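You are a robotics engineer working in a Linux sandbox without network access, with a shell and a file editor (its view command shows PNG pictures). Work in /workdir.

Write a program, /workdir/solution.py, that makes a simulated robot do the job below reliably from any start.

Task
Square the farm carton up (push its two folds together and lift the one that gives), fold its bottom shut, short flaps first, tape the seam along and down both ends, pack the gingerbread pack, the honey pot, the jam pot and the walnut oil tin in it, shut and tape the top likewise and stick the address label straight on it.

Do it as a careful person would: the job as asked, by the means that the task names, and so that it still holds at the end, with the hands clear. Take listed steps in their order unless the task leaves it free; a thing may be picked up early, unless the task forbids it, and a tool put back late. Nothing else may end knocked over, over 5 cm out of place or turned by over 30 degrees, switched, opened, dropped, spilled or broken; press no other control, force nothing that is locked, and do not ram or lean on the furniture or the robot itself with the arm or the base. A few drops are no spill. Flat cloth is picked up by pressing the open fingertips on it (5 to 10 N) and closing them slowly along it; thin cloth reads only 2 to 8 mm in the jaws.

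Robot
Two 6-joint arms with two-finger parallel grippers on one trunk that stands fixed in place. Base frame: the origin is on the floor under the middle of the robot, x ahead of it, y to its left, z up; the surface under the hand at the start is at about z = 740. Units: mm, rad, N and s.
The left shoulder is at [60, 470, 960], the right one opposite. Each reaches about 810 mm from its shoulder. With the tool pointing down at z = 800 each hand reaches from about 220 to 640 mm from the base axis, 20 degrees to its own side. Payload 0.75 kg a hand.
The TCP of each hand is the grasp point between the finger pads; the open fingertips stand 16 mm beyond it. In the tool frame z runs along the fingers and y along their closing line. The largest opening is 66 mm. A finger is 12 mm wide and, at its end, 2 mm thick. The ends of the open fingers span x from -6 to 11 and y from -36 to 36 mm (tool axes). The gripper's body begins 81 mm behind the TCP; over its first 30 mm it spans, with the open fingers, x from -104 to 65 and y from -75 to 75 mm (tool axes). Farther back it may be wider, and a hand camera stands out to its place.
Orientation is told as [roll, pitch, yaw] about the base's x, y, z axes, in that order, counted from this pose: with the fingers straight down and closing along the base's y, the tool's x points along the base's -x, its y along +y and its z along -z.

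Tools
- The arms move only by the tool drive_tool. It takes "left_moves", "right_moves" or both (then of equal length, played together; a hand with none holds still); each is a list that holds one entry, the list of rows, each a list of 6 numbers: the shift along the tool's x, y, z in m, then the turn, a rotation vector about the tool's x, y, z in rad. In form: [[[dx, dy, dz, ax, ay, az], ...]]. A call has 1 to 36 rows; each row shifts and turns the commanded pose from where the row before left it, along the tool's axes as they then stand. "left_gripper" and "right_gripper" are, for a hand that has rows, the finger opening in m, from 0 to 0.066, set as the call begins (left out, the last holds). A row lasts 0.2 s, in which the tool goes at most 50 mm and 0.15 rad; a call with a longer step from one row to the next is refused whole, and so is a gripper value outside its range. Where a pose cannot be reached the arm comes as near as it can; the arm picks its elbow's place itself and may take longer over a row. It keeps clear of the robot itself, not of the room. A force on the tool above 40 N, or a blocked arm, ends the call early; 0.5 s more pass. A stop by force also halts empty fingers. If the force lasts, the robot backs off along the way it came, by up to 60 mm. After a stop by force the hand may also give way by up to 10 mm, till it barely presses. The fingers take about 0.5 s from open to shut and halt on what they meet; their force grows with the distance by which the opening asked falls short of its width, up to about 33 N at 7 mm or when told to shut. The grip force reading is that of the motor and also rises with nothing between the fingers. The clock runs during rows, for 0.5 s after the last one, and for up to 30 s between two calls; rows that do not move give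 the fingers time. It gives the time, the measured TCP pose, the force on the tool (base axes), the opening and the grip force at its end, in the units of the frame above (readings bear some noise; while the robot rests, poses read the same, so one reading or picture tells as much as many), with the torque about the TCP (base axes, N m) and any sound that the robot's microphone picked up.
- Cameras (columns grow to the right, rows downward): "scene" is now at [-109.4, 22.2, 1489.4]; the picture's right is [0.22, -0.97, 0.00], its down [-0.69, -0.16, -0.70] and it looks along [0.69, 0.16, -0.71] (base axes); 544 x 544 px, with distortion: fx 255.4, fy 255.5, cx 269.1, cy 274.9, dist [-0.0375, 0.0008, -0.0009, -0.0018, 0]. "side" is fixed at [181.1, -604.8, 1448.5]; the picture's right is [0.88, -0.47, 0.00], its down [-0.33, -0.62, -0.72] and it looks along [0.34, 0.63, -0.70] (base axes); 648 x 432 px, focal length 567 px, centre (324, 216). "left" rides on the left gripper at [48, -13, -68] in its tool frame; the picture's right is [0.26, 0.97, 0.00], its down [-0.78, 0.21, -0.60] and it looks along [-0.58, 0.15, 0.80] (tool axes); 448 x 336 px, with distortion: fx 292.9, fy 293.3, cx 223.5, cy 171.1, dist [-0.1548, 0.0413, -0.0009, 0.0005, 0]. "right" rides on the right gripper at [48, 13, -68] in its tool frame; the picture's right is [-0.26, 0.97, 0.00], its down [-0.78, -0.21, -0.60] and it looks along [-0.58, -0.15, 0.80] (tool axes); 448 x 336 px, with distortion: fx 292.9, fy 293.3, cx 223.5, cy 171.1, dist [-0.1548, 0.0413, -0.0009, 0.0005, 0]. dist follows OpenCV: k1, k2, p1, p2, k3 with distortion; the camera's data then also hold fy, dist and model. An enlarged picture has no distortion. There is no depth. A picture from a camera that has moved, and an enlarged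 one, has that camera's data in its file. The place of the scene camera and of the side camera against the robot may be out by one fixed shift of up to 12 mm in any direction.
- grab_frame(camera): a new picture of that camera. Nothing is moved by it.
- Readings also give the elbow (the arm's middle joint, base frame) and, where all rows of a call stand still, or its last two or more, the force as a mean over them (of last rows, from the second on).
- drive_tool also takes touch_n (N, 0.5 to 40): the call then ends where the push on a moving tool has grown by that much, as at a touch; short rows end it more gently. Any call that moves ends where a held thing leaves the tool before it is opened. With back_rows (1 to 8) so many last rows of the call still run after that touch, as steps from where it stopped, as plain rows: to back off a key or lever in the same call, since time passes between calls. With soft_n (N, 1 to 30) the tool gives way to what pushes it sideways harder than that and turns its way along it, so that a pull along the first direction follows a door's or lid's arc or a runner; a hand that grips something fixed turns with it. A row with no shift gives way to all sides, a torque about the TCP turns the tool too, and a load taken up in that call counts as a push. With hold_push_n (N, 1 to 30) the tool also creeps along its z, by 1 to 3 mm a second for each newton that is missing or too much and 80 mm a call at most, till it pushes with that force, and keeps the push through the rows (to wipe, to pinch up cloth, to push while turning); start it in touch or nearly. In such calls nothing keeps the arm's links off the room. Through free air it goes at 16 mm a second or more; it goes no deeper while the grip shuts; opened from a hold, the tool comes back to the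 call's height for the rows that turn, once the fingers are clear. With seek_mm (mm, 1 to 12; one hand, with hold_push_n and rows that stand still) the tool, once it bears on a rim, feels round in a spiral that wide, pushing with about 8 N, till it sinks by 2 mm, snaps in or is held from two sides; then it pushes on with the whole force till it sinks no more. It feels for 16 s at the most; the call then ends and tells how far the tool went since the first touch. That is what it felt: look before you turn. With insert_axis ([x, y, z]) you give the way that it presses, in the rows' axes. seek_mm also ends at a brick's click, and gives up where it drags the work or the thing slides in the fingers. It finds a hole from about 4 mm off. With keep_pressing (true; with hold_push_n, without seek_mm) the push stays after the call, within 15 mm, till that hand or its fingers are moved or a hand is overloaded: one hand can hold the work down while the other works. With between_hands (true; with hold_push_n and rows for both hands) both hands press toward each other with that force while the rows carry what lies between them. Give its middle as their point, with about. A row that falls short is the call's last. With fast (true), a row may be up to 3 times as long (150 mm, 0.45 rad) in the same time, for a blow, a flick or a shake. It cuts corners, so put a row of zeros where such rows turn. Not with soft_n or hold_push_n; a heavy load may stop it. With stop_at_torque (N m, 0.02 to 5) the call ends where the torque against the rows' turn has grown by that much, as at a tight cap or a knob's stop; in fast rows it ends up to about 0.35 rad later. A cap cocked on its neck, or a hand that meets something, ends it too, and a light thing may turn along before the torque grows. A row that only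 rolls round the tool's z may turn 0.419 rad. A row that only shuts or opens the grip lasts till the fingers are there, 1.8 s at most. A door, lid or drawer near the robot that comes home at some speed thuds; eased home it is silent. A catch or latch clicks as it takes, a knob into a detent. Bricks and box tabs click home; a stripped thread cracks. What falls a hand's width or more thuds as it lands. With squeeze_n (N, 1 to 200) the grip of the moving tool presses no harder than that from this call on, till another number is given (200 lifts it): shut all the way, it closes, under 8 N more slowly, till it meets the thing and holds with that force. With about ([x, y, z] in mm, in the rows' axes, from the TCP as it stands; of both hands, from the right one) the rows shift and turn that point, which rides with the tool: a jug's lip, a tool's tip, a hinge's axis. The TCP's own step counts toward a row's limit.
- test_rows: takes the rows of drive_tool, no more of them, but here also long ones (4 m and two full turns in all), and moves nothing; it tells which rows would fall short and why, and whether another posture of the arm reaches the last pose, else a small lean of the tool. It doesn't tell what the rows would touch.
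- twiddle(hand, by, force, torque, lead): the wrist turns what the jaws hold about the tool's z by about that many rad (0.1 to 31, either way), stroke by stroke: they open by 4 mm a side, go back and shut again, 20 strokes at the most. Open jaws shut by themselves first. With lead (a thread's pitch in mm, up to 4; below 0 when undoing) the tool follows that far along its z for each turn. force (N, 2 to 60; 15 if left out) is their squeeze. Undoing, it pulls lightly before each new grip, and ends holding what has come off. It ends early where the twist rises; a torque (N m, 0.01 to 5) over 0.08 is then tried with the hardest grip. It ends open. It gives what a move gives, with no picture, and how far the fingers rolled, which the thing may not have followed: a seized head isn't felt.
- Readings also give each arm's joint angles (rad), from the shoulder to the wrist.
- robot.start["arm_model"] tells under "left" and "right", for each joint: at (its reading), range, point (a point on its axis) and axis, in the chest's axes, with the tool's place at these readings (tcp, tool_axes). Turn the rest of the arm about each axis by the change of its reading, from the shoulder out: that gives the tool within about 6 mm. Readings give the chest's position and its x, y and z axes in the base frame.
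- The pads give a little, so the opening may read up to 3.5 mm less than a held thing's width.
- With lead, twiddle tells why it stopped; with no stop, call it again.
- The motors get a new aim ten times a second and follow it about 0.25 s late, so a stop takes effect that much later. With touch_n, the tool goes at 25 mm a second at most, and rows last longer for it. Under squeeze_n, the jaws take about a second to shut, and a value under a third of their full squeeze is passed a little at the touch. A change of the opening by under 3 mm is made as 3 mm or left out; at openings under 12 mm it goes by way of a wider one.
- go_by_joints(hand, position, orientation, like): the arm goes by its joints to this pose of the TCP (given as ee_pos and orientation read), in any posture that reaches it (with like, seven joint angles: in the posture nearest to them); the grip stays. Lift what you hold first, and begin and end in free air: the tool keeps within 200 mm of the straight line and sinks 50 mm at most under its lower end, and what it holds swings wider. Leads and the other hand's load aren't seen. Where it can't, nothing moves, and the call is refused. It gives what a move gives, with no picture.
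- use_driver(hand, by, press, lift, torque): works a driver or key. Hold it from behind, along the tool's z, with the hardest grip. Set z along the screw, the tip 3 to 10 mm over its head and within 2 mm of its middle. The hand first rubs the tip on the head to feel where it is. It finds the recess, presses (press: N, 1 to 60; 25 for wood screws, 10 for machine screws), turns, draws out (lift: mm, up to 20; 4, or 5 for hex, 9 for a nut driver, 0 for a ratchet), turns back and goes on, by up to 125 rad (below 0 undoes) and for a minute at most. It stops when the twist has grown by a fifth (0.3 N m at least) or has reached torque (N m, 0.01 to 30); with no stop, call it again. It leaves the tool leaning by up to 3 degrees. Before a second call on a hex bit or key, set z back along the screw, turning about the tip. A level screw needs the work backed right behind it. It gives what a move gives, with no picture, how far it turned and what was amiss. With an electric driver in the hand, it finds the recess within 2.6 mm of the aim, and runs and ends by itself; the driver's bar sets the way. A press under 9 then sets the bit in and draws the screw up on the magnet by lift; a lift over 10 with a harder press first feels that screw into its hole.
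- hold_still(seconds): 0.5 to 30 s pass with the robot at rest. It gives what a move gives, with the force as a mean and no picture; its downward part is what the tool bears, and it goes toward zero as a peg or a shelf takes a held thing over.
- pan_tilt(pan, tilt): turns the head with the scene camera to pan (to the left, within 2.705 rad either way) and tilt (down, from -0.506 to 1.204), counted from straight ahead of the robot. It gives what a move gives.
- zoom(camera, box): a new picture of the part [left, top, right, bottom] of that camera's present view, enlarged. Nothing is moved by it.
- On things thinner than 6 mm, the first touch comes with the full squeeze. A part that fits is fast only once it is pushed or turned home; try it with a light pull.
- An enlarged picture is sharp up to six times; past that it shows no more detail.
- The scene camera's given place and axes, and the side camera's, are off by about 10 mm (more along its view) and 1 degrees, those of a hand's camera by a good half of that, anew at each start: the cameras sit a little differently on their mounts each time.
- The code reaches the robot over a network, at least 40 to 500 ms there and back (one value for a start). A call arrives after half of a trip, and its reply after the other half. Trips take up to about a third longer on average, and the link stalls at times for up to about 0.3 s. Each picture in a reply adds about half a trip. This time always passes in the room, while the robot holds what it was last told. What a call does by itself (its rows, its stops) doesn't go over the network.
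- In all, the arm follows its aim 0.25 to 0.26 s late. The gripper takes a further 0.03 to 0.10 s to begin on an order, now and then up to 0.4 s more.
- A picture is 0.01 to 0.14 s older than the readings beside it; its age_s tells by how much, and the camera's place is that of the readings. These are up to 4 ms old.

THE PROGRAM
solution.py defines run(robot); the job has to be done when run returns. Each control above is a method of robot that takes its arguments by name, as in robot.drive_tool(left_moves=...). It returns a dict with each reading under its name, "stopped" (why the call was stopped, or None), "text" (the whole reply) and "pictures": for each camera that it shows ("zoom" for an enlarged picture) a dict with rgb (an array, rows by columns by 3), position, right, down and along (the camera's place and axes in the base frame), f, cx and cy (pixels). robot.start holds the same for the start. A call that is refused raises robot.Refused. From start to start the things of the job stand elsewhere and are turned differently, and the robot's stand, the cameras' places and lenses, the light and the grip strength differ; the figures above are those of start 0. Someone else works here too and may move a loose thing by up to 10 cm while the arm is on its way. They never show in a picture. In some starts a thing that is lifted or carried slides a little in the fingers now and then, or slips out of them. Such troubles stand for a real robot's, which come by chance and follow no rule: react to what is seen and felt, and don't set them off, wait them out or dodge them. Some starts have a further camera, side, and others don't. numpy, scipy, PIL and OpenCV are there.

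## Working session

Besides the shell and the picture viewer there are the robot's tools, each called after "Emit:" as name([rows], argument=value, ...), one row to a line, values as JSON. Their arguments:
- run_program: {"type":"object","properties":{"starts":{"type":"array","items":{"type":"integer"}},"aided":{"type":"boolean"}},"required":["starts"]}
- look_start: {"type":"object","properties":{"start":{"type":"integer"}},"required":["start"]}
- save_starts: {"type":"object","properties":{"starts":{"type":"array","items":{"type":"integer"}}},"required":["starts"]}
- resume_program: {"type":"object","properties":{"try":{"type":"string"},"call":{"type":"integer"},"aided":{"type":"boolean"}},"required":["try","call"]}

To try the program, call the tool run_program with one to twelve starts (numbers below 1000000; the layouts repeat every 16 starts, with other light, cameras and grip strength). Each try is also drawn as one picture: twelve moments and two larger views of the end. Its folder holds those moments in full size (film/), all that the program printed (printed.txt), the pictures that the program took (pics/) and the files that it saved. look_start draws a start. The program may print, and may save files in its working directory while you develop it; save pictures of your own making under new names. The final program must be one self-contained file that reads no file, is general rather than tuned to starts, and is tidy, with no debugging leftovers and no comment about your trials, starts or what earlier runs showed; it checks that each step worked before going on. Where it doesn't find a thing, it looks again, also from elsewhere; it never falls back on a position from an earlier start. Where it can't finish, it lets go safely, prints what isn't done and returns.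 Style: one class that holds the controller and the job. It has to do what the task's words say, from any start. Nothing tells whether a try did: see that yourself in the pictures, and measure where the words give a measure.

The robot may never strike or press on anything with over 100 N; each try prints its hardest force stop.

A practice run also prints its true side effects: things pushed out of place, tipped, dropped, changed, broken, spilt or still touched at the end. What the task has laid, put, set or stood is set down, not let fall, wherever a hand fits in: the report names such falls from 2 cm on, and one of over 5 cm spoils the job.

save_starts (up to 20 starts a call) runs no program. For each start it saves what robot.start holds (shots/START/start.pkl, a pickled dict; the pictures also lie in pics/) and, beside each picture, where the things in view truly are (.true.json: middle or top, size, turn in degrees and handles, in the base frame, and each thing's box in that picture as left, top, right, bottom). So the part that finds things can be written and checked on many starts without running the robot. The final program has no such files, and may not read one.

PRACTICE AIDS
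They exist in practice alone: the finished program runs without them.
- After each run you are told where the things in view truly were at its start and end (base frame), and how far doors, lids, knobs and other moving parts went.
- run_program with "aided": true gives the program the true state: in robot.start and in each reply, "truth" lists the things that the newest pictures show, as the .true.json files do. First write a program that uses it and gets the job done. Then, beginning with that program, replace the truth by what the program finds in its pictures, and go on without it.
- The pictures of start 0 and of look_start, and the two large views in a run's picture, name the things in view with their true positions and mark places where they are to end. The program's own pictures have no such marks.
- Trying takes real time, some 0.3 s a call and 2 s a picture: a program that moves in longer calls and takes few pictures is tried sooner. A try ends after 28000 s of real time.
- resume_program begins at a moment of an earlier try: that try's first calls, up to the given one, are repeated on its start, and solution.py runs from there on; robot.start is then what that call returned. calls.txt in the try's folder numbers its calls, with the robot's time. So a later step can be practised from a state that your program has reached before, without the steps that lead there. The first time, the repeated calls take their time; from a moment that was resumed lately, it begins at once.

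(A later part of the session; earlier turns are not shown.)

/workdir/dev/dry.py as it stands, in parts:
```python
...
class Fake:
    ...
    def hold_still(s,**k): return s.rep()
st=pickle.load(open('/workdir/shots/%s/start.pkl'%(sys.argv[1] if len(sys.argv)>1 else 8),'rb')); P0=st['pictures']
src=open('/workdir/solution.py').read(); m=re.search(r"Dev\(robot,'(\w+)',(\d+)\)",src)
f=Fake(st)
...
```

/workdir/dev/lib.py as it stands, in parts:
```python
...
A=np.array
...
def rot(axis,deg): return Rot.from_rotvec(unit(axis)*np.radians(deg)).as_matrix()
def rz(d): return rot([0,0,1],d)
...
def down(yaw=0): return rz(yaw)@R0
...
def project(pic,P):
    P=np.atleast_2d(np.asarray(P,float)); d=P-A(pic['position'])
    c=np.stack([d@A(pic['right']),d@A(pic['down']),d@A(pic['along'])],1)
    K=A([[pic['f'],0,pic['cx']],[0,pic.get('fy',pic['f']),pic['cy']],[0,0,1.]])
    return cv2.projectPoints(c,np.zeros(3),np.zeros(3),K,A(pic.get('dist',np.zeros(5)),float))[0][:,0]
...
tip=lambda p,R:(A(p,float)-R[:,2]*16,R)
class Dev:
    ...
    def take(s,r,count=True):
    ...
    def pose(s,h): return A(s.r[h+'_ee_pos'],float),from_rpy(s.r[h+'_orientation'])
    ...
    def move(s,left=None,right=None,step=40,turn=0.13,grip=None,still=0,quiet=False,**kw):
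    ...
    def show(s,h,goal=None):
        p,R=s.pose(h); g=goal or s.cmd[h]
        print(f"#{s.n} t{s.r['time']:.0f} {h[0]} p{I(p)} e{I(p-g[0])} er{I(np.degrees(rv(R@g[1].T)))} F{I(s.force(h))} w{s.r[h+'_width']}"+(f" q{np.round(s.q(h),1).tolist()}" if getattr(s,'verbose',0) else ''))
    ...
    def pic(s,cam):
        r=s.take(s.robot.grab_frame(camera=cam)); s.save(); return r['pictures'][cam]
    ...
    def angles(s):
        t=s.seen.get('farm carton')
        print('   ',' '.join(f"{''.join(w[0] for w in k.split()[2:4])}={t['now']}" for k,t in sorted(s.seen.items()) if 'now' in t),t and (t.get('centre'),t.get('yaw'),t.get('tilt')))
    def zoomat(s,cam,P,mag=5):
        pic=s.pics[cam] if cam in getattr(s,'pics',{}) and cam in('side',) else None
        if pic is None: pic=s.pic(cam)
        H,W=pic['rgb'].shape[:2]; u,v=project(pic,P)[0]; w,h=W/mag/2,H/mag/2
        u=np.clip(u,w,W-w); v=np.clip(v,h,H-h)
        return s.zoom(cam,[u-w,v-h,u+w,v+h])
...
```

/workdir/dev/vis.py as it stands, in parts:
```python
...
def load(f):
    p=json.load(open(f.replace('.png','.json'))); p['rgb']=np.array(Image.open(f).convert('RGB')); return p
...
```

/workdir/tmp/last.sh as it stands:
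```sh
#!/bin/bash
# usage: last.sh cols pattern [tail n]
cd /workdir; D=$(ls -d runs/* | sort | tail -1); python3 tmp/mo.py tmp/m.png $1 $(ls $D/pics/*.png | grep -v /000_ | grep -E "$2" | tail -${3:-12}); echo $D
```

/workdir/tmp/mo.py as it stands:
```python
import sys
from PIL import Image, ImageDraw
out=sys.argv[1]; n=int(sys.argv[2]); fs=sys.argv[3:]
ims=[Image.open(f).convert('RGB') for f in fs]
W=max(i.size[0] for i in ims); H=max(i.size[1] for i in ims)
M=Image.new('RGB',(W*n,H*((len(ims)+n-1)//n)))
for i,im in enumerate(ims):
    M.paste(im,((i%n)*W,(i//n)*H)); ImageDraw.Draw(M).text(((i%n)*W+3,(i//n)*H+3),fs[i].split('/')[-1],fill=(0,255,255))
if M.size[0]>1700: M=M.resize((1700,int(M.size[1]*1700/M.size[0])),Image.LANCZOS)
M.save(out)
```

```bash
cd /workdir; cat runs/014_start12/printed.txt | cut -c1-170 | head -70; tmp/last.sh 3 'zoom|scene' 24; ls runs/014_start12/pics/*.png
```

```text
#4 t6 r p(384,-381,830) e(0,4,4) er(1,0,0) F(1,1,5) w65.9
#5 t7 r p(386,-381,780) e(3,5,4) er(1,0,0) F(2,2,4) w65.9
#6 t9 r p(386,-381,779) e(3,4,3) er(1,0,0) F(3,1,8) w50.5
#7 t12 r p(559,-398,780) e(0,5,2) er(1,1,0) F(-1,0,3) w50.5
#8 t13 r p(559,-399,780) e(0,5,1) er(1,0,0) F(-2,-1,3) w65.7
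== lean 30 30 6
#13 t20 l p(371,94,758) e(1,-2,12) er(-1,0,-1) F(-9,12,18) w0.0
#13 t20 r p(370,-332,754) e(0,4,9) er(1,0,1) F(-11,-8,23) w0.0
#14 t21 l p(373,91,760) e(0,0,0) er(0,0,0) F(3,-3,0) w0.0
#14 t21 r p(370,-331,755) e(0,0,0) er(0,0,0) F(1,0,0) w0.0
   STOPPED stopped in row 4 (left hand): the force on the tool passed its limit at 40 N (the readings are from after the stop); the commanded pose is now the mea
#15 t23 l p(373,84,759) e(0,0,0) er(0,0,0) F(2,2,6) w0.0
#15 t23 r p(368,-318,755) e(0,0,0) er(0,0,0) F(-1,-1,4) w0.0
   STOPPED stopped in row 10 (left hand): the force on the tool passed its limit at 40 N (the readings are from after the stop); the commanded pose is now the me
    bb=0.0 bt=0.0 bw=178.0 fb=0.0 ft=0.0 lb=0.0 lt=0.0 lw=2.0 ([401.0, -39.0, 742.0], -90.0, 0)
#18 t26 r p(366,-314,758) e(-4,-11,-11) er(-1,1,-1) F(-1,-12,-7) w0.0
    bb=0.0 bt=0.0 bw=178.0 fb=0.0 ft=-0.0 lb=0.0 lt=0.0 lw=2.0 ([402.0, -35.0, 742.0], -91.0, 0)
#20 t29 r p(368,-311,778) e(-2,-13,-11) er(-1,1,-1) F(-1,-12,-6) w0.0
    bb=0.0 bt=0.0 bw=178.0 fb=0.0 ft=-0.0 lb=0.0 lt=0.0 lw=2.0 ([404.0, -33.0, 748.0], -91.0, 3)
== lean 15 15 3
#28 t38 l p(364,113,759) e(3,-4,11) er(0,-1,0) F(-1,3,12) w0.6
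#28 t38 r p(481,-293,756) e(4,-2,9) er(0,0,-1) F(-4,-4,14) w0.0
#29 t40 l p(365,109,759) e(0,0,0) er(0,0,0) F(5,-6,4) w1.8
#29 t40 r p(481,-293,756) e(0,0,0) er(0,0,0) F(-3,-2,4) w0.0
   STOPPED stopped in row 5 (left hand): the force on the tool passed its limit at 40 N (the readings are from after the stop); the commanded pose is now the mea
#30 t43 l p(367,104,759) e(0,0,0) er(0,0,0) F(1,-1,7) w3.6
#30 t43 r p(475,-276,756) e(0,0,0) er(0,0,0) F(-4,-2,-1) w0.0
   STOPPED stopped in row 11 (left hand): the force on the tool passed its limit at 40 N (the readings are from after the stop); the commanded pose is now the me
    bb=-0.1 bt=0.0 bw=178.0 fb=0.6 ft=0.6 lb=-0.3 lt=-0.3 lw=2.0 ([426.0, -1.0, 742.0], -74.0, 0)
#33 t46 r p(471,-275,758) e(3,-15,-13) er(-1,1,-1) F(8,-6,-7) w0.0
    bb=-0.1 bt=0.0 bw=178.0 fb=0.5 ft=0.6 lb=-0.3 lt=-0.3 lw=2.0 ([425.0, 0.0, 742.0], -74.0, 0)
#35 t49 r p(470,-273,777) e(3,-18,-13) er(-1,1,-1) F(5,-10,-6) w0.0
    bb=-0.1 bt=0.0 bw=178.0 fb=0.5 ft=0.6 lb=-0.3 lt=-0.3 lw=2.0 ([425.0, 0.0, 748.0], -74.0, 3)
== lean 35 35 8
#43 t58 l p(360,120,756) e(1,-3,10) er(-1,-1,0) F(-10,13,17) w0.0
#43 t58 r p(479,-294,755) e(0,1,10) er(0,-1,0) F(-13,-4,13) w0.0
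#44 t59 l p(363,114,758) e(0,0,0) er(0,0,0) F(1,-2,-2) w0.0
#44 t59 r p(478,-294,755) e(0,0,0) er(0,0,0) F(-3,-1,3) w0.0
   STOPPED stopped in row 3 (left hand): the force on the tool passed its limit at 40 N (the readings are from after the stop); the commanded pose is now the mea
#45 t62 l p(366,110,757) e(0,0,0) er(0,0,0) F(0,3,5) w0.0
#45 t62 r p(476,-281,755) e(0,0,0) er(0,0,0) F(0,-2,4) w0.0
   STOPPED stopped in row 9 (left hand): the force on the tool passed its limit at 43 N (the readings are from after the stop); the commanded pose is now the mea
    bb=-0.1 bt=0.1 bw=178.0 fb=0.5 ft=0.5 lb=-0.3 lt=-0.3 lw=2.0 ([426.0, -3.0, 742.0], -73.0, 0)
#48 t65 r p(473,-279,757) e(3,-16,-12) er(-1,1,-1) F(12,-8,-6) w0.0
    bb=-0.1 bt=0.1 bw=178.0 fb=0.5 ft=0.5 lb=-0.3 lt=-0.3 lw=2.0 ([428.0, -1.0, 742.0], -74.0, 0)
#50 t68 r p(474,-278,775) e(5,-19,-13) er(-1,0,-1) F(11,-12,-6) w0.0
    bb=-0.1 bt=0.1 bw=178.0 fb=0.5 ft=0.5 lb=-0.3 lt=-0.3 lw=2.0 ([429.0, 0.0, 747.0], -74.0, 3)
== lean 20 20 0
#58 t77 l p(366,116,759) e(3,-2,12) er(-1,-1,0) F(-5,7,17) w0.8
#58 t77 r p(483,-293,756) e(2,0,9) er(0,-1,0) F(-4,-4,9) w0.0
#59 t78 l p(366,114,759) e(0,0,0) er(0,0,0) F(3,0,8) w2.5
#59 t78 r p(483,-293,756) e(0,0,0) er(0,0,0) F(-2,-1,2) w0.0
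   STOPPED stopped in row 4 (left hand): the force on the tool passed its limit at 40 N (the readings are from after the stop); the commanded pose is now the mea
#60 t81 l p(370,104,760) e(0,0,0) er(0,0,0) F(-1,3,9) w2.9
#60 t81 r p(479,-278,756) e(0,0,0) er(0,0,0) F(-2,-1,0) w0.0
   STOPPED stopped in row 10 (left hand): the force on the tool passed its limit at 41 N (the readings are from after the stop); the commanded pose is now the me
    bb=-0.1 bt=0.1 bw=178.0 fb=0.5 ft=0.5 lb=-0.3 lt=-0.3 lw=2.0 ([430.0, -2.0, 742.0], -74.0, 0)
#63 t84 r p(476,-276,758) e(4,-15,-12) er(-1,0,-1) F(11,-6,-7) w0.0
    bb=-0.1 bt=0.1 bw=178.0 fb=0.5 ft=0.5 lb=-0.3 lt=-0.2 lw=2.0 ([429.0, 0.0, 742.0], -74.0, 0)
#65 t87 r p(474,-274,777) e(4,-18,-13) er(-1,0,-1) F(8,-9,-5) w0.0
    bb=-0.1 bt=0.1 bw=178.0 fb=0.5 ft=0.5 lb=-0.3 lt=-0.2 lw=2.0 ([429.0, 0.0, 748.0], -74.0, 3)
== lean 0 0 0
#73 t96 l p(369,112,758) e(2,-2,10) er(0,-1,0) F(-2,3,11) w0.0
#73 t96 r p(484,-286,756) e(3,0,8) er(0,-1,0) F(0,0,8) w0.0
#74 t98 l p(373,104,757) e(1,7,9) er(1,0,0) F(-13,20,15) w0.0
#74 t98 r p(478,-274,756) e(1,-5,2) er(0,0,0) F(-8,-7,0) w0.0
#75 t99 l p(376,101,757) e(0,0,0) er(0,0,0) F(2,-2,0) w0.0
#75 t99 r p(479,-276,756) e(0,0,0) er(0,0,0) F(0,0,0) w0.0
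   STOPPED stopped in row 5 (left hand): the force on the tool passed its limit at 40 N (the readings are from after the stop); the commanded pose is now the mea
    bb=-0.1 bt=0.1 bw=178.0 fb=0.5 ft=0.5 lb=-0.3 lt=-0.2 lw=2.0 ([432.0, -2.0, 742.0], -74.0, 0)
runs/014_start12
runs/014_start12/pics/000_left.png
runs/014_start12/pics/000_right.png
runs/014_start12/pics/000_scene.png
runs/014_start12/pics/000_side.png
runs/014_start12/pics/012_scene.png
runs/014_start12/pics/019_scene.png
runs/014_start12/pics/020_zoom.png
runs/014_start12/pics/022_scene.png
runs/014_start12/pics/024_scene.png
runs/014_start12/pics/028_scene.png
runs/014_start12/pics/035_scene.png
runs/014_start12/pics/036_zoom.png
runs/014_start12/pics/038_scene.png
runs/014_start12/pics/040_scene.png
runs/014_start12/pics/044_scene.png
runs/014_start12/pics/051_scene.png
runs/014_start12/pics/052_zoom.png
runs/014_start12/pics/054_scene.png
runs/014_start12/pics/056_scene.png
runs/014_start12/pics/060_scene.png
runs/014_start12/pics/067_scene.png
runs/014_start12/pics/068_zoom.png
runs/014_start12/pics/070_scene.png
runs/014_start12/pics/072_scene.png
runs/014_start12/pics/076_scene.png
runs/014_start12/pics/083_scene.png
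runs/014_start12/pics/084_zoom.png
runs/014_start12/pics/086_scene.png
runs/014_start12/pics/088_scene.png
runs/014_start12/pics/092_scene.png
```

```bash
cd /workdir; D=runs/014_start12/pics; python3 tmp/mo.py tmp/m.png 2 $D/020_zoom.png $D/024_scene.png $D/028_scene.png $D/036_zoom.png
```

```text
(no output)
```

View /workdir/tmp/m.png

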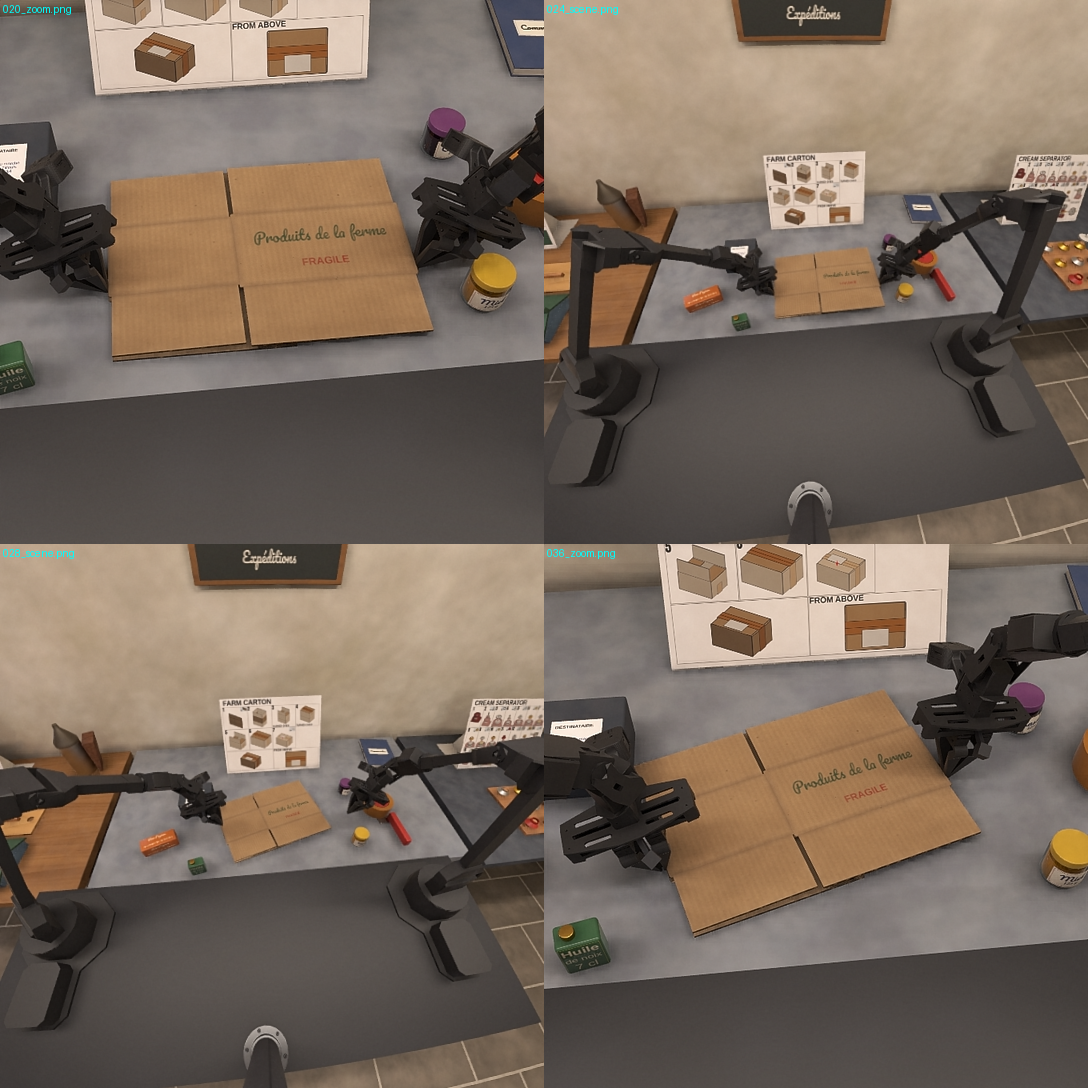

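```bash
cd /workdir; dev/mk 12 <<'E'
def run(robot):
    d=Dev(robot,'014_start12',10)
    d.pic('scene')
    for lL,lR,hR in ((35,30,7),(35,30,5),(35,30,9),(15,15,3)):
        t=d.seen['farm carton']; C=rz(t['yaw']+90); o=A([*t['centre'][:2],740.]); W=lambda x,y,z:o+C@A([x-5,y,z])
        RL=C@rot([1,0,0],-lL)@down(0); RR=C@rot([1,0,0],lR)@down(0)
        print('== lean',lL,lR,hR)
        d.move(left=tip(W(0,120,120),RL),right=tip(W(0,-285,120),RR),grip={'left':0,'right':0},quiet=True)
        d.move(left=tip(W(0,120,20),RL),right=tip(W(0,-285,20),RR),step=25,quiet=True)
        d.move(left=tip(W(0,120,-8),RL),right=tip(W(0,-285,-6),RR),step=10,still=1)
        z0=d.pose('right')[0][2]; z=-6+hR+6
        for i in range(5):
            d.move(right=tip(W(0,-280,z),RR),step=5,still=1,quiet=True); e=d.pose('right')[0][2]-z0-hR
            print('   h',round(e+hR,1))
            if e>-0.8: break
            z-=e
        d.move(right=tip(W(0,-262,z),RR),step=4,still=2)
        d.move(right=tip(W(0,-236,z),RR),step=3,still=3); d.show('left')
        d.zoomat('scene',W(0,-80,30),3); d.angles()
        for y,dz in ((-233,15),(-230,35)):
            r=d.move(right=tip(W(0,y,z+dz),RR),step=4,still=4)
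            d.pic('scene'); d.angles()
        if d.seen['farm carton left wall']['now']>4: break
        d.move(right=tip(W(0,-245,-4),RR),step=8,quiet=True)
        d.move(right=tip(W(0,-285,0),RR),step=10,quiet=True)
        d.move(left=tip(W(0,130,10),RL),step=10,quiet=True)
        d.move(left=tip(W(0,130,120),RL),right=tip(W(0,-288,120),RR),quiet=True)
        d.pic('scene')
E
```

```text
Traceback (most recent call last):
  File "/workdir/dev/dry.py", line 45, in <module>
    runpy.run_path('/workdir/solution.py')['run'](f)
    ~~~~~~~~~~~~~~~~~~~~~~~~~~~~~~~~~~~~~~~~~~~~~^^^
  File "/workdir/solution.py", line 178, in run
    t=d.seen['farm carton']; C=rz(t['yaw']+90); o=A([*t['centre'][:2],740.]); W=lambda x,y,z:o+C@A([x-5,y,z])
      ~~~~~~^^^^^^^^^^^^^^^
KeyError: 'farm carton'
```

Emit:
resume_program(try="014_start12", call=10, aided=true)

```text
start 12: the program ran to its end; ended at 35 s after 15 calls; force stops 0; side effects: fp carton is still touched; fp carton right is still touched; fp carton back is still touched; picture: runs/015_start12/film.png
truly, at the start (base frame, mm): farm carton middle [400.0, -40.0, 742.0], turned -90.0 degrees; gingerbread pack middle [360.0, 322.0, 761.0], turned -69.0 degrees; farm carton inside top [350.0, -40.0, 823.0], turned -90.0 degrees; honey pot middle [310.0, -380.0, 769.0], turned -90.0 degrees; jam pot middle [384.0, -382.0, 769.0], turned -62.0 degrees; walnut oil tin middle [252.0, 181.0, 774.0], turned 102.0 degrees; address label middle [498.0, 200.0, 815.0], turned -90.0 degrees; label feeder middle [531.0, 200.0, 777.0], turned -90.0 degrees; farm carton left wall middle [400.0, -10.0, 748.0], turned to 2.0 degrees (shut 90.0, open 0.0); farm carton left bottom flap middle [308.0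, -10.0, 748.0], turned to 0.0 degrees (shut 90.0, open 0.0); farm carton left top flap middle [492.0, -10.0, 748.0], turned to 0.0 degrees (shut 90.0, open 0.0); farm carton front bottom flap middle [304.0, -40.0, 742.0], turned to 0.0 degrees (shut 90.0, open 0.0); farm carton front top flap middle [496.0, -40.0, 742.0], turned to 0.0 degrees (shut 90.0, open 0.0); farm carton back bottom flap middle [304.0, -200.0, 751.0], turned to 0.0 degrees (shut 90.0, open 0.0); farm carton back wall middle [400.0, -200.0, 751.0], turned to 178.0 degrees (shut 90.0, open 0.0); farm carton back top flap middle [496.0, -200.0, 751.0], turned to 0.0 degrees (shut 90.0, open 0.0)
truly, at the end (base frame, mm): farm carton middle [411.0, -27.0, 742.0], turned -91.0 degrees; gingerbread pack middle [360.0, 322.0, 761.0], turned -69.0 degrees; farm carton inside top [362.0, -27.0, 824.0], turned -91.0 degrees; honey pot middle [310.0, -380.0, 769.0], turned -90.0 degrees; jam pot middle [558.0, -398.0, 769.0], turned -63.0 degrees; walnut oil tin middle [252.0, 181.0, 774.0], turned 102.0 degrees; address label middle [498.0, 200.0, 815.0], turned -90.0 degrees; farm carton left wall middle [412.0, 5.0, 763.0], turned to 12.1 degrees (shut 90.0, open 0.0); farm carton right wall middle [409.0, -216.0, 759.0], turned to 12.1 degrees (shut 90.0, open 0.0); farm carton left bottom flap middle [320.0, 6.0, 763.0], turned to 0.0 degrees (shut 90.0, open 0.0); farm carton back wall middle [410.0, -184.0, 779.0], turned to 167.9 degrees (shut 90.0, open 0.0); farm carton right bottom flap middle [317.0, -215.0, 759.0], turned to 0.1 degrees (shut 90.0, open 0.0); farm carton left top flap middle [504.0, 3.0, 762.0], turned to 0.0 degrees (shut 90.0, open 0.0); farm carton back bottom flap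 middle [313.0, -183.0, 780.0], turned to 0.0 degrees (shut 90.0, open 0.0); farm carton front bottom flap middle [315.0, -26.0, 743.0], turned to 0.1 degrees (shut 90.0, open 0.0); farm carton back top flap middle [506.0, -185.0, 779.0], turned to 0.0 degrees (shut 90.0, open 0.0)
truly, parts that move: farm carton left wall turns from 90 (shut) to 0 (open) degrees: 2 at the start, 2 to 12.1 on the way, 12.1 at the end; farm carton left bottom flap turns from 90 (shut) to 0 (open) degrees: 0 at the start, 0 to 0 on the way, 0 at the end; farm carton left top flap turns from 90 (shut) to 0 (open) degrees: 0 at the start, 0 to 0 on the way, 0 at the end; farm carton front bottom flap turns from 90 (shut) to 0 (open) degrees: 0 at the start, 0 to 0.1 on the way, 0.1 at the end; farm carton front top flap turns from 90 (shut) to 0 (open) degrees: 0 at the start, 0 to 0.4 on the way, 0.4 at the end; farm carton back bottom flap turns from 90 (shut) to 0 (open) degrees: 0 at the start, 0 to 0 on the way, 0 at the end; farm carton back wall turns from 90 (shut) to 0 (open) degrees: 178 at the start, 167.9 to 178 on the way, 167.9 at the end; farm carton back top flap turns from 90 (shut) to 0 (open) degrees: 0 at the start, 0 to 0 on the way, 0 at the end
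== lean 35 30 7
#14 t20 l p(395,88,757) e(0,-2,12) er(-1,0,-1) F(-13,16,18) w0.0
#14 t20 r p(394,-329,755) e(-1,4,7) er(1,0,0) F(-8,-5,14) w0.0
   h 0.3
   h 5.4
   h 7.2
#18 t25 r p(390,-316,762) e(-5,-6,-7) er(0,1,0) F(-2,-11,0) w0.0
#19 t28 r p(398,-307,763) e(3,-23,-6) er(-1,0,-1) F(-3,-29,2) w0.0
#19 t28 l p(404,94,758) e(9,5,12) er(-1,-1,1) F(-7,20,19) w0.0
    bb=0.0 bt=0.0 bw=178.0 fb=0.1 ft=0.0 lb=0.0 lt=0.0 lw=2.0 rb=0.1 ([411.0, -28.0, 742.0], -91.0, 0)
#22 t32 r p(397,-306,769) e(2,-25,-15) er(-2,1,-1) F(-1,-28,-6) w0.0
    bb=0.0 bt=0.0 bw=176.2 fb=0.1 ft=0.3 lb=0.0 lt=0.0 lw=3.8 rb=0.1 ([411.0, -28.0, 742.0], -91.0, 0)
#24 t34 r p(397,-302,792) e(2,-24,-13) er(-2,0,-1) F(-3,-30,-3) w0.0
    bb=0.0 bt=0.0 bw=168.0 fb=0.1 ft=0.4 lb=0.0 lt=0.0 lw=12.0 rb=0.1 ([411.0, -27.0, 742.0], -91.0, 0)
```

```bash
cd /workdir; cat $(ls -d runs/* | tail -1)/printed.txt | cut -c1-150
```

```text
== lean 35 30 7
#14 t20 l p(395,88,757) e(0,-2,12) er(-1,0,-1) F(-13,16,18) w0.0
#14 t20 r p(394,-329,755) e(-1,4,7) er(1,0,0) F(-8,-5,14) w0.0
   h 0.3
   h 5.4
   h 7.2
#18 t25 r p(390,-316,762) e(-5,-6,-7) er(0,1,0) F(-2,-11,0) w0.0
#19 t28 r p(398,-307,763) e(3,-23,-6) er(-1,0,-1) F(-3,-29,2) w0.0
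#19 t28 l p(404,94,758) e(9,5,12) er(-1,-1,1) F(-7,20,19) w0.0
    bb=0.0 bt=0.0 bw=178.0 fb=0.1 ft=0.0 lb=0.0 lt=0.0 lw=2.0 rb=0.1 ([411.0, -28.0, 742.0], -91.0, 0)
#22 t32 r p(397,-306,769) e(2,-25,-15) er(-2,1,-1) F(-1,-28,-6) w0.0
    bb=0.0 bt=0.0 bw=176.2 fb=0.1 ft=0.3 lb=0.0 lt=0.0 lw=3.8 rb=0.1 ([411.0, -28.0, 742.0], -91.0, 0)
#24 t34 r p(397,-302,792) e(2,-24,-13) er(-2,0,-1) F(-3,-30,-3) w0.0
    bb=0.0 bt=0.0 bw=168.0 fb=0.1 ft=0.4 lb=0.0 lt=0.0 lw=12.0 rb=0.1 ([411.0, -27.0, 742.0], -91.0, 0)
```

```bash
cd /workdir
sed -i "s/^st=pickle.load/import json,glob\nst=pickle.load/; s/^src=open/st['truth']=[x for f in glob.glob('\/workdir\/shots\/%s\/pics\/*.true.json'%(sys.argv[1] if len(sys.argv)>1 else 8)) for x in (lambda t:t['things'] if isinstance(t,dict) else t)(json.load(open(f)))]\nsrc=open/" dev/dry.py
dev/mk 12 <<'E'
def run(robot):
    d=Dev(robot,'015_start12',25)
    d.pic('scene')
    t=d.seen['farm carton']; C=rz(t['yaw']+90); o=A([*t['centre'][:2],740.]); W=lambda x,y,z:o+C@A([x-12,y,z])
    def arc(th,inn,lean):
        a=np.radians(th); r=160-inn
        return tip(W(0,-110-r*np.cos(a),3+r*np.sin(a)),C@rot([1,0,0],lean)@down(0))
    d.move(right=[arc(22,15,30),arc(32,10,25),arc(45,6,20)],step=8,still=1); d.pic('scene'); d.angles()
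    d.move(right=[arc(55,6,15),arc(65,6,10),arc(75,6,5)],step=8,still=1); d.pic('scene'); d.angles()
    RL=C@rot([1,0,0],-48)@down(0)
    d.move(left=tip(W(12,110,-4),RL),step=8,turn=0.08)
    d.move(right=[arc(85,6,0),arc(92,6,0)],step=8,still=1); d.pic('scene'); d.angles(); d.pic('side')
    d.move(right=[arc(90,-40,0)],step=15,still=1); d.pic('scene'); d.angles()
    d.take(robot.hold_still(seconds=5)); d.pic('scene'); d.angles()
E
```

```text
dry ok {'left': array([ 0.61,  0.78,  1.79,  1.56,  0.65, -0.75]), 'right': array([0.77, 0.37, 1.4 , 0.  , 1.37, 0.77])}
```

Emit:
resume_program(try="015_start12", call=25, aided=true)

```text
start 12: the program ran to its end; ended at 54 s after 13 calls; force stops 1, the hardest at 40 N; side effects: fp label feed is still touched; fp carton back is still touched; fp carton left is still touched; picture: runs/016_start12/film.png
truly, at the start (base frame, mm): farm carton middle [400.0, -40.0, 742.0], turned -90.0 degrees; gingerbread pack middle [360.0, 322.0, 761.0], turned -69.0 degrees; farm carton inside top [350.0, -40.0, 823.0], turned -90.0 degrees; honey pot middle [310.0, -380.0, 769.0], turned -90.0 degrees; jam pot middle [384.0, -382.0, 769.0], turned -62.0 degrees; walnut oil tin middle [252.0, 181.0, 774.0], turned 102.0 degrees; address label middle [498.0, 200.0, 815.0], turned -90.0 degrees; label feeder middle [531.0, 200.0, 777.0], turned -90.0 degrees; farm carton left wall middle [400.0, -10.0, 748.0], turned to 2.0 degrees (shut 90.0, open 0.0); farm carton left bottom flap middle [308.0, -10.0, 748.0], turned to 0.0 degrees (shut 90.0, open 0.0); farm carton left top flap middle [492.0, -10.0, 748.0], turned to 0.0 degrees (shut 90.0, open 0.0); farm carton front bottom flap middle [304.0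, -40.0, 742.0], turned to 0.0 degrees (shut 90.0, open 0.0); farm carton front top flap middle [496.0, -40.0, 742.0], turned to 0.0 degrees (shut 90.0, open 0.0); farm carton back bottom flap middle [304.0, -200.0, 751.0], turned to 0.0 degrees (shut 90.0, open 0.0); farm carton back wall middle [400.0, -200.0, 751.0], turned to 178.0 degrees (shut 90.0, open 0.0); farm carton back top flap middle [496.0, -200.0, 751.0], turned to 0.0 degrees (shut 90.0, open 0.0)
truly, at the end (base frame, mm): farm carton middle [414.0, -32.0, 760.0], turned -92.0 degrees; gingerbread pack middle [360.0, 322.0, 761.0], turned -69.0 degrees; honey pot middle [310.0, -380.0, 769.0], turned -90.0 degrees; jam pot middle [558.0, -398.0, 769.0], turned -63.0 degrees; walnut oil tin middle [252.0, 181.0, 774.0], turned 102.0 degrees; address label middle [498.0, 200.0, 815.0], turned -90.0 degrees; farm carton left wall middle [421.0, 78.0, 827.0], turned to 81.4 degrees (shut 90.0, open 0.0); farm carton right wall middle [412.0, -143.0, 858.0], turned to 81.4 degrees (shut 90.0, open 0.0); farm carton left bottom flap middle [328.0, 82.0, 830.0], turned to 0.0 degrees (shut 90.0, open 0.0); farm carton back wall middle [419.0, -33.0, 924.0], turned to 98.6 degrees (shut 90.0, open 0.0); farm carton right bottom flap middle [320.0, -139.0, 861.0], turned to 0.1 degrees (shut 90.0, open 0.0); farm carton left top flap middle [513.0, 74.0, 824.0], turned to 0.0 degrees (shut 90.0, open 0.0); farm carton back bottom flap middle [323.0, -29.0, 927.0], turned to 0.0 degrees (shut 90.0, open 0.0); farm carton front bottom flap middle [318.0, -28.0, 764.0], turned to 0.1 degrees (shut 90.0, open 0.0); farm carton back top flap middle [515.0, -37.0, 921.0], turned to 0.0 degrees (shut 90.0, open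 0.0); farm carton front top flap middle [510.0, -36.0, 758.0], turned to 0.4 degrees (shut 90.0, open 0.0)
truly, parts that move: farm carton left wall turns from 90 (shut) to 0 (open) degrees: 2 at the start, 2 to 91.4 on the way, 81.4 at the end; farm carton left bottom flap turns from 90 (shut) to 0 (open) degrees: 0 at the start, 0 to 0 on the way, 0 at the end; farm carton left top flap turns from 90 (shut) to 0 (open) degrees: 0 at the start, 0 to 0 on the way, 0 at the end; farm carton front bottom flap turns from 90 (shut) to 0 (open) degrees: 0 at the start, 0 to 0.1 on the way, 0.1 at the end; farm carton front top flap turns from 90 (shut) to 0 (open) degrees: 0 at the start, 0 to 0.4 on the way, 0.4 at the end; farm carton back bottom flap turns from 90 (shut) to 0 (open) degrees: 0 at the start, 0 to 0 on the way, 0 at the end; farm carton back wall turns from 90 (shut) to 0 (open) degrees: 178 at the start, 88.6 to 178 on the way, 98.6 at the end; farm carton back top flap turns from 90 (shut) to 0 (open) degrees: 0 at the start, 0 to 0 on the way, 0 at the end
#27 t38 r p(398,-266,863) e(3,-14,-4) er(-1,1,-1) F(-4,-17,5) w0.0
    bb=0.0 bt=0.0 bw=139.3 fb=0.1 ft=0.4 lb=0.0 lt=0.0 lw=40.7 rb=0.1 ([412.0, -28.0, 742.0], -90.0, 0)
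#29 t41 r p(399,-182,915) e(2,-4,7) er(1,-1,0) F(-7,-9,3) w0.0
    bb=0.0 bt=0.0 bw=103.8 fb=0.1 ft=0.4 lb=0.0 lt=0.0 lw=76.2 rb=0.1 ([413.0, -29.0, 743.0], -90.0, 1)
#31 t43 l p(412,94,756) e(0,0,0) er(0,0,0) F(2,-1,2) w0.0
   STOPPED stopped in row 3 (left hand): the force on the tool passed its limit at 40 N (the readings are from after the stop); the commanded pose is now the mea
#32 t46 r p(402,-140,924) e(5,-8,11) er(1,-1,0) F(-9,-13,-1) w0.0
    bb=0.0 bt=0.0 bw=88.6 fb=0.1 ft=0.4 lb=0.0 lt=0.0 lw=91.4 rb=0.1 ([415.0, -33.0, 745.0], -92.0, 2)
#35 t48 r p(398,-142,952) e(1,-5,-7) er(-1,1,0) F(-1,-2,-5) w0.0
    bb=0.0 bt=0.0 bw=98.0 fb=0.1 ft=0.4 lb=0.0 lt=0.0 lw=82.0 rb=0.1 ([414.0, -32.0, 759.0], -92.0, 8)
    bb=0.0 bt=0.0 bw=98.6 fb=0.1 ft=0.4 lb=0.0 lt=0.0 lw=81.4 rb=0.1 ([414.0, -32.0, 760.0], -92.0, 8)
```

```bash
cd /workdir; tmp/last.sh 3 'scene|side' 6
```

```text
runs/016_start12
```

View /workdir/tmp/m.png

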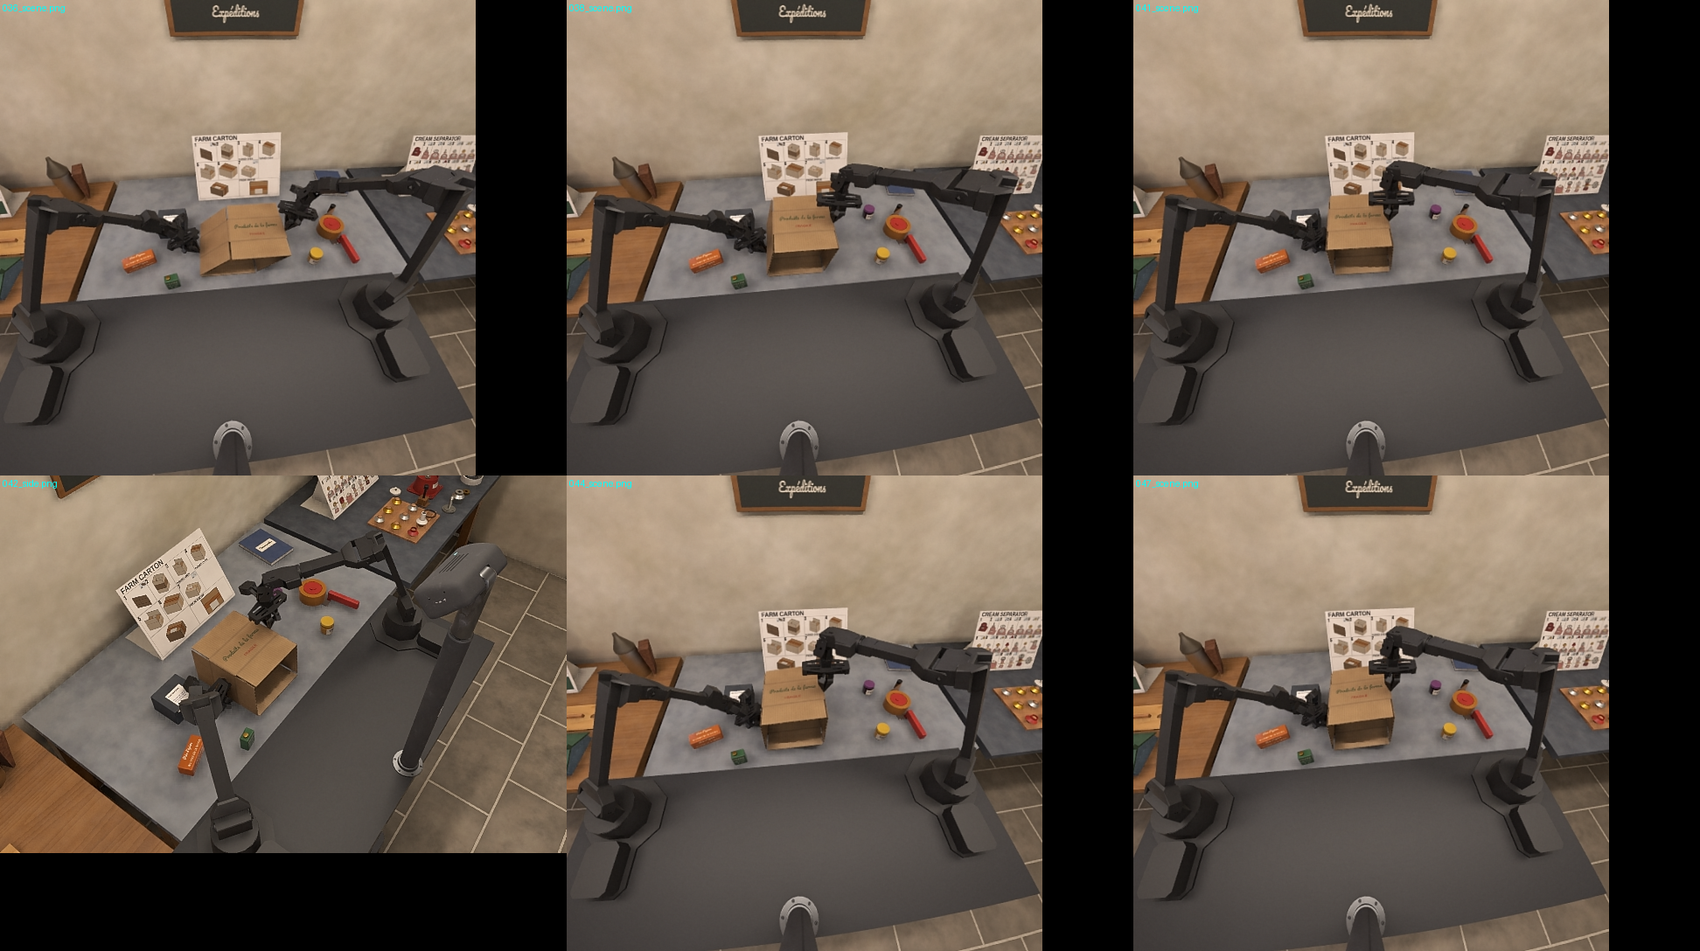

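```bash
cd /workdir
cat > tmp/plat.py <<'E'
import sys; sys.path.insert(0,'dev')
from lib import *
st=pickle.load(open('shots/12/start.pkl','rb')); P=st['pictures']
import cv2
for k in ('scene','side'):
    im=cv2.resize(P[k]['rgb'][...,::-1],None,fx=2,fy=2,interpolation=cv2.INTER_CUBIC)
    for (x,z),c in (((150,830),(0,0,255)),((180,800),(0,255,0)),((210,760),(255,0,0))):
        uv=project(P[k],[[x,y,z] for y in range(-500,501,50)])*2
        for u in uv: cv2.circle(im,(int(u[0]),int(u[1])),2,c,-1)
    cv2.imwrite(f'tmp/{k}.png',im)
E
python3 tmp/plat.py; python3 tmp/mo.py tmp/m.png 2 tmp/scene.png tmp/side.png; ls runs/00[3-7]*/pics/*zoom*.png runs/00[3-7]*/pics/*right*.png | grep -v 000_ | tr '\n' ' '
```

```text
runs/003_start8/pics/003_right.png runs/003_start8/pics/007_right.png runs/003_start8/pics/009_zoom.png runs/003_start8/pics/011_right.png runs/003_start8/pics/012_zoom.png runs/003_start8/pics/017_right.png runs/003_start8/pics/018_zoom.png runs/004_start8/pics/006_right.png runs/004_start8/pics/010_right.png runs/004_start8/pics/012_zoom.png runs/004_start8/pics/014_right.png runs/004_start8/pics/016_zoom.png runs/004_start8/pics/020_zoom.png runs/005_start8/pics/024_zoom.png 
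```

View /workdir/tmp/m.png

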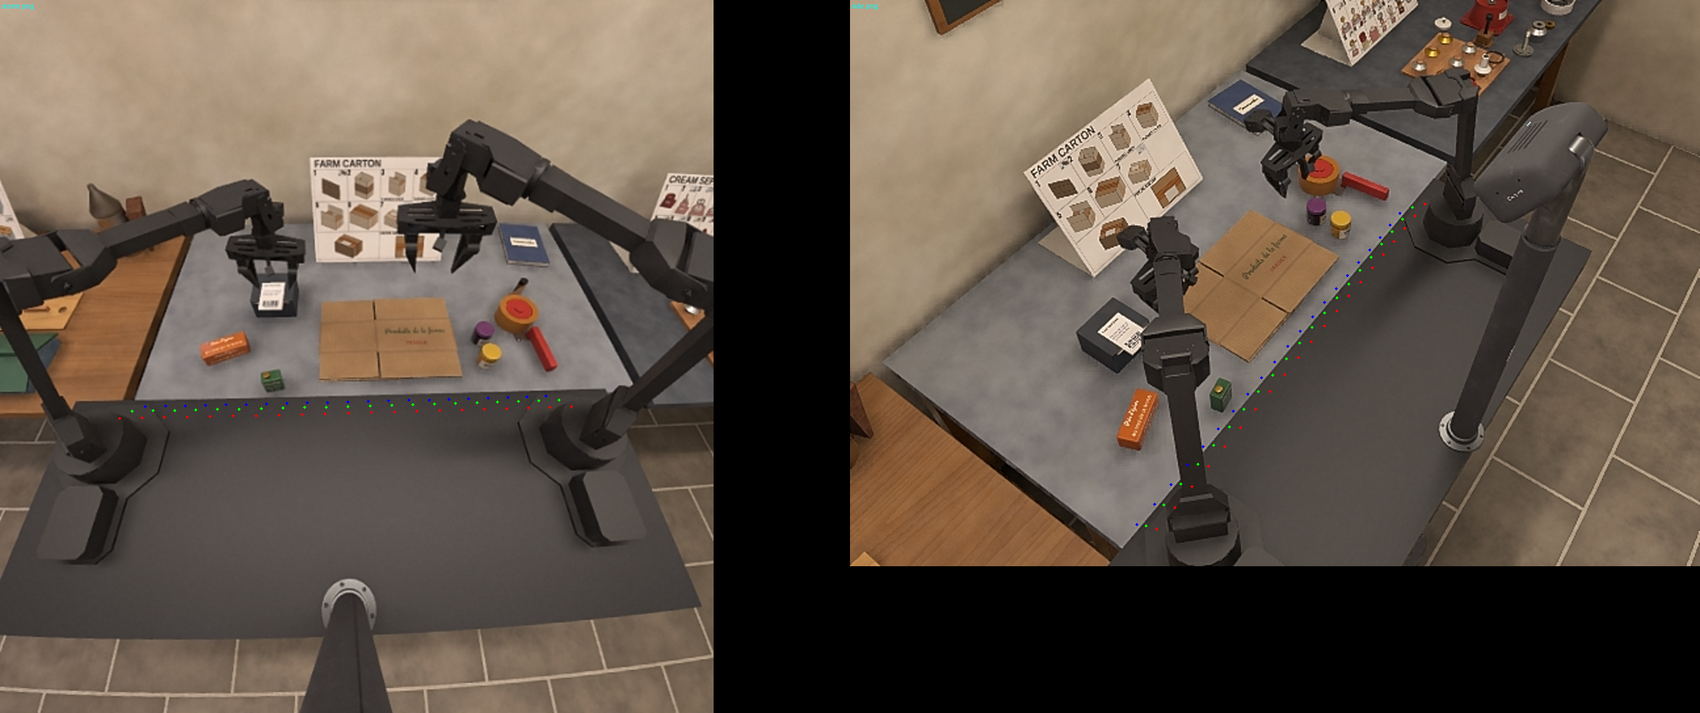

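```bash
cd /workdir; python3 tmp/mo.py tmp/m.png 3 runs/003_start8/pics/009_zoom.png runs/003_start8/pics/012_zoom.png runs/003_start8/pics/018_zoom.png runs/004_start8/pics/016_zoom.png runs/004_start8/pics/020_zoom.png runs/005_start8/pics/024_zoom.png
```

```text
(no output)
```

View /workdir/tmp/m.png

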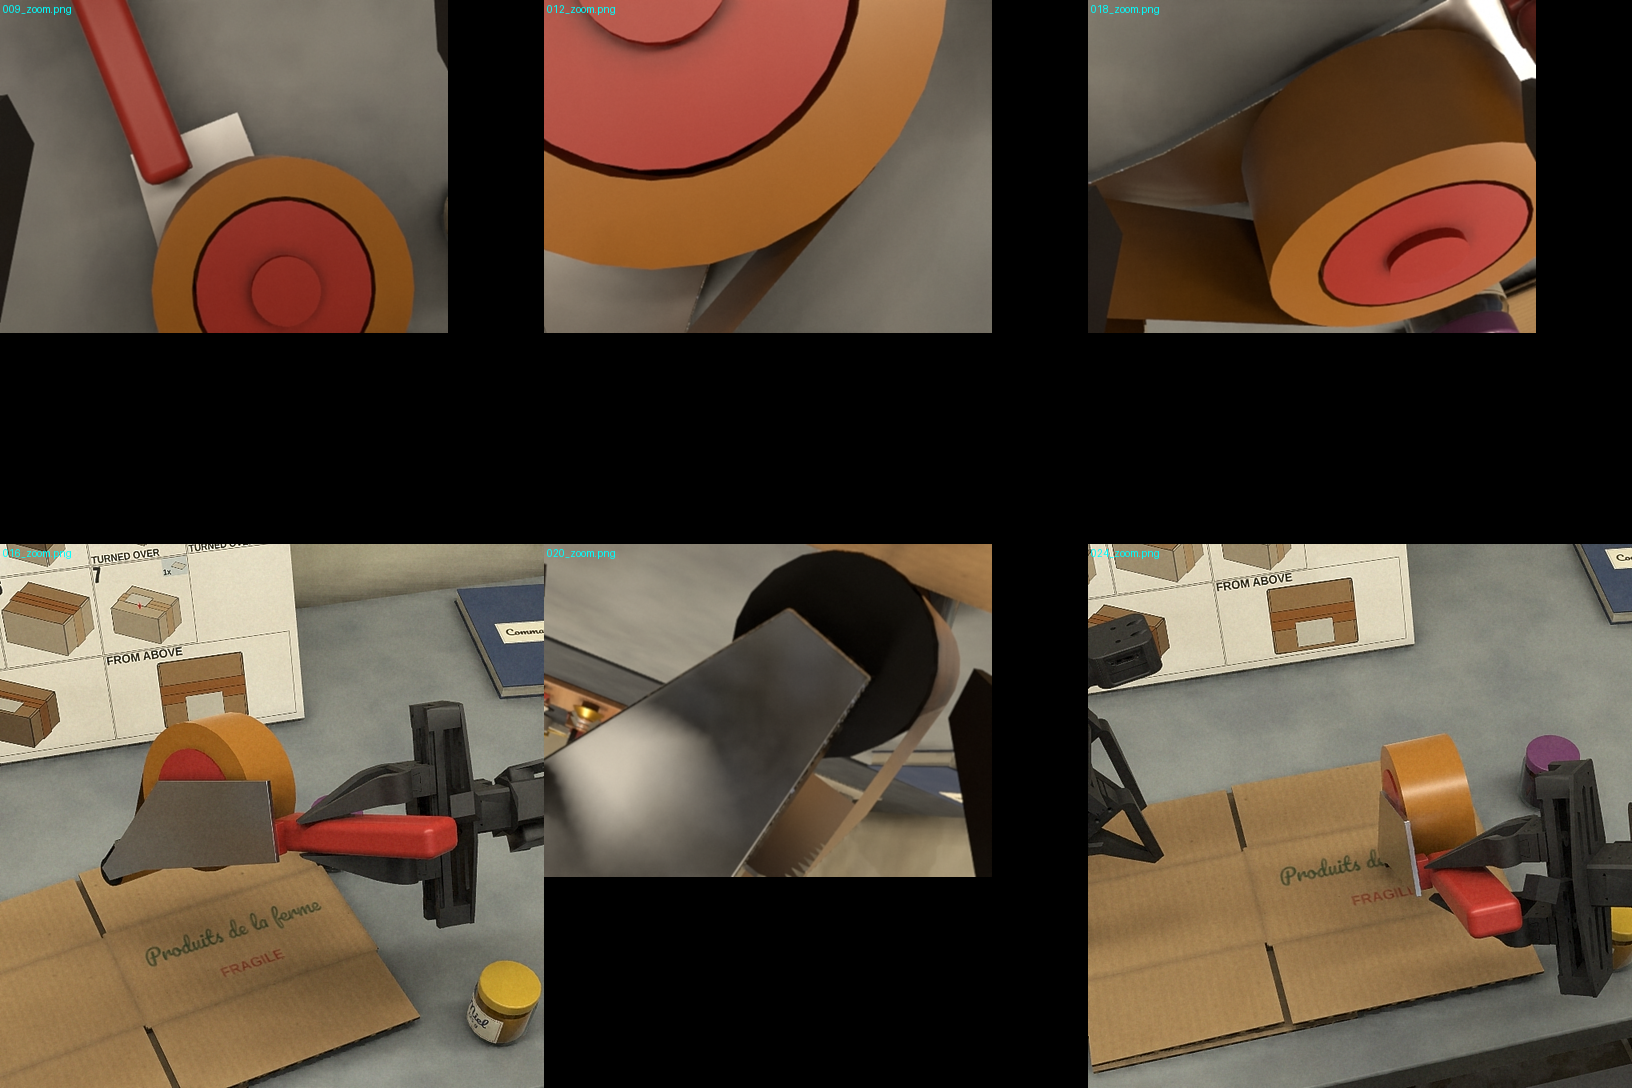

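```bash
cd /workdir; python3 tmp/mo.py tmp/m.png 4 runs/003_start8/pics/003_right.png runs/003_start8/pics/007_right.png runs/003_start8/pics/011_right.png runs/003_start8/pics/017_right.png runs/004_start8/pics/010_right.png $(ls runs/004_start8/pics/*left.png runs/00[567]_start8/pics/*left.png | grep -v 000_ | head -7); ls runs/004_start8/pics runs/007_start8/pics | grep png | tr '\n' ' '
```

```text
000_left.png 000_right.png 000_scene.png 000_side.png 006_right.png 010_right.png 011_scene.png 012_zoom.png 014_right.png 015_scene.png 016_zoom.png 018_left.png 019_left.png 020_zoom.png 012_left.png 017_left.png 020_left.png 022_left.png 024_left.png 027_left.png 029_left.png 
```

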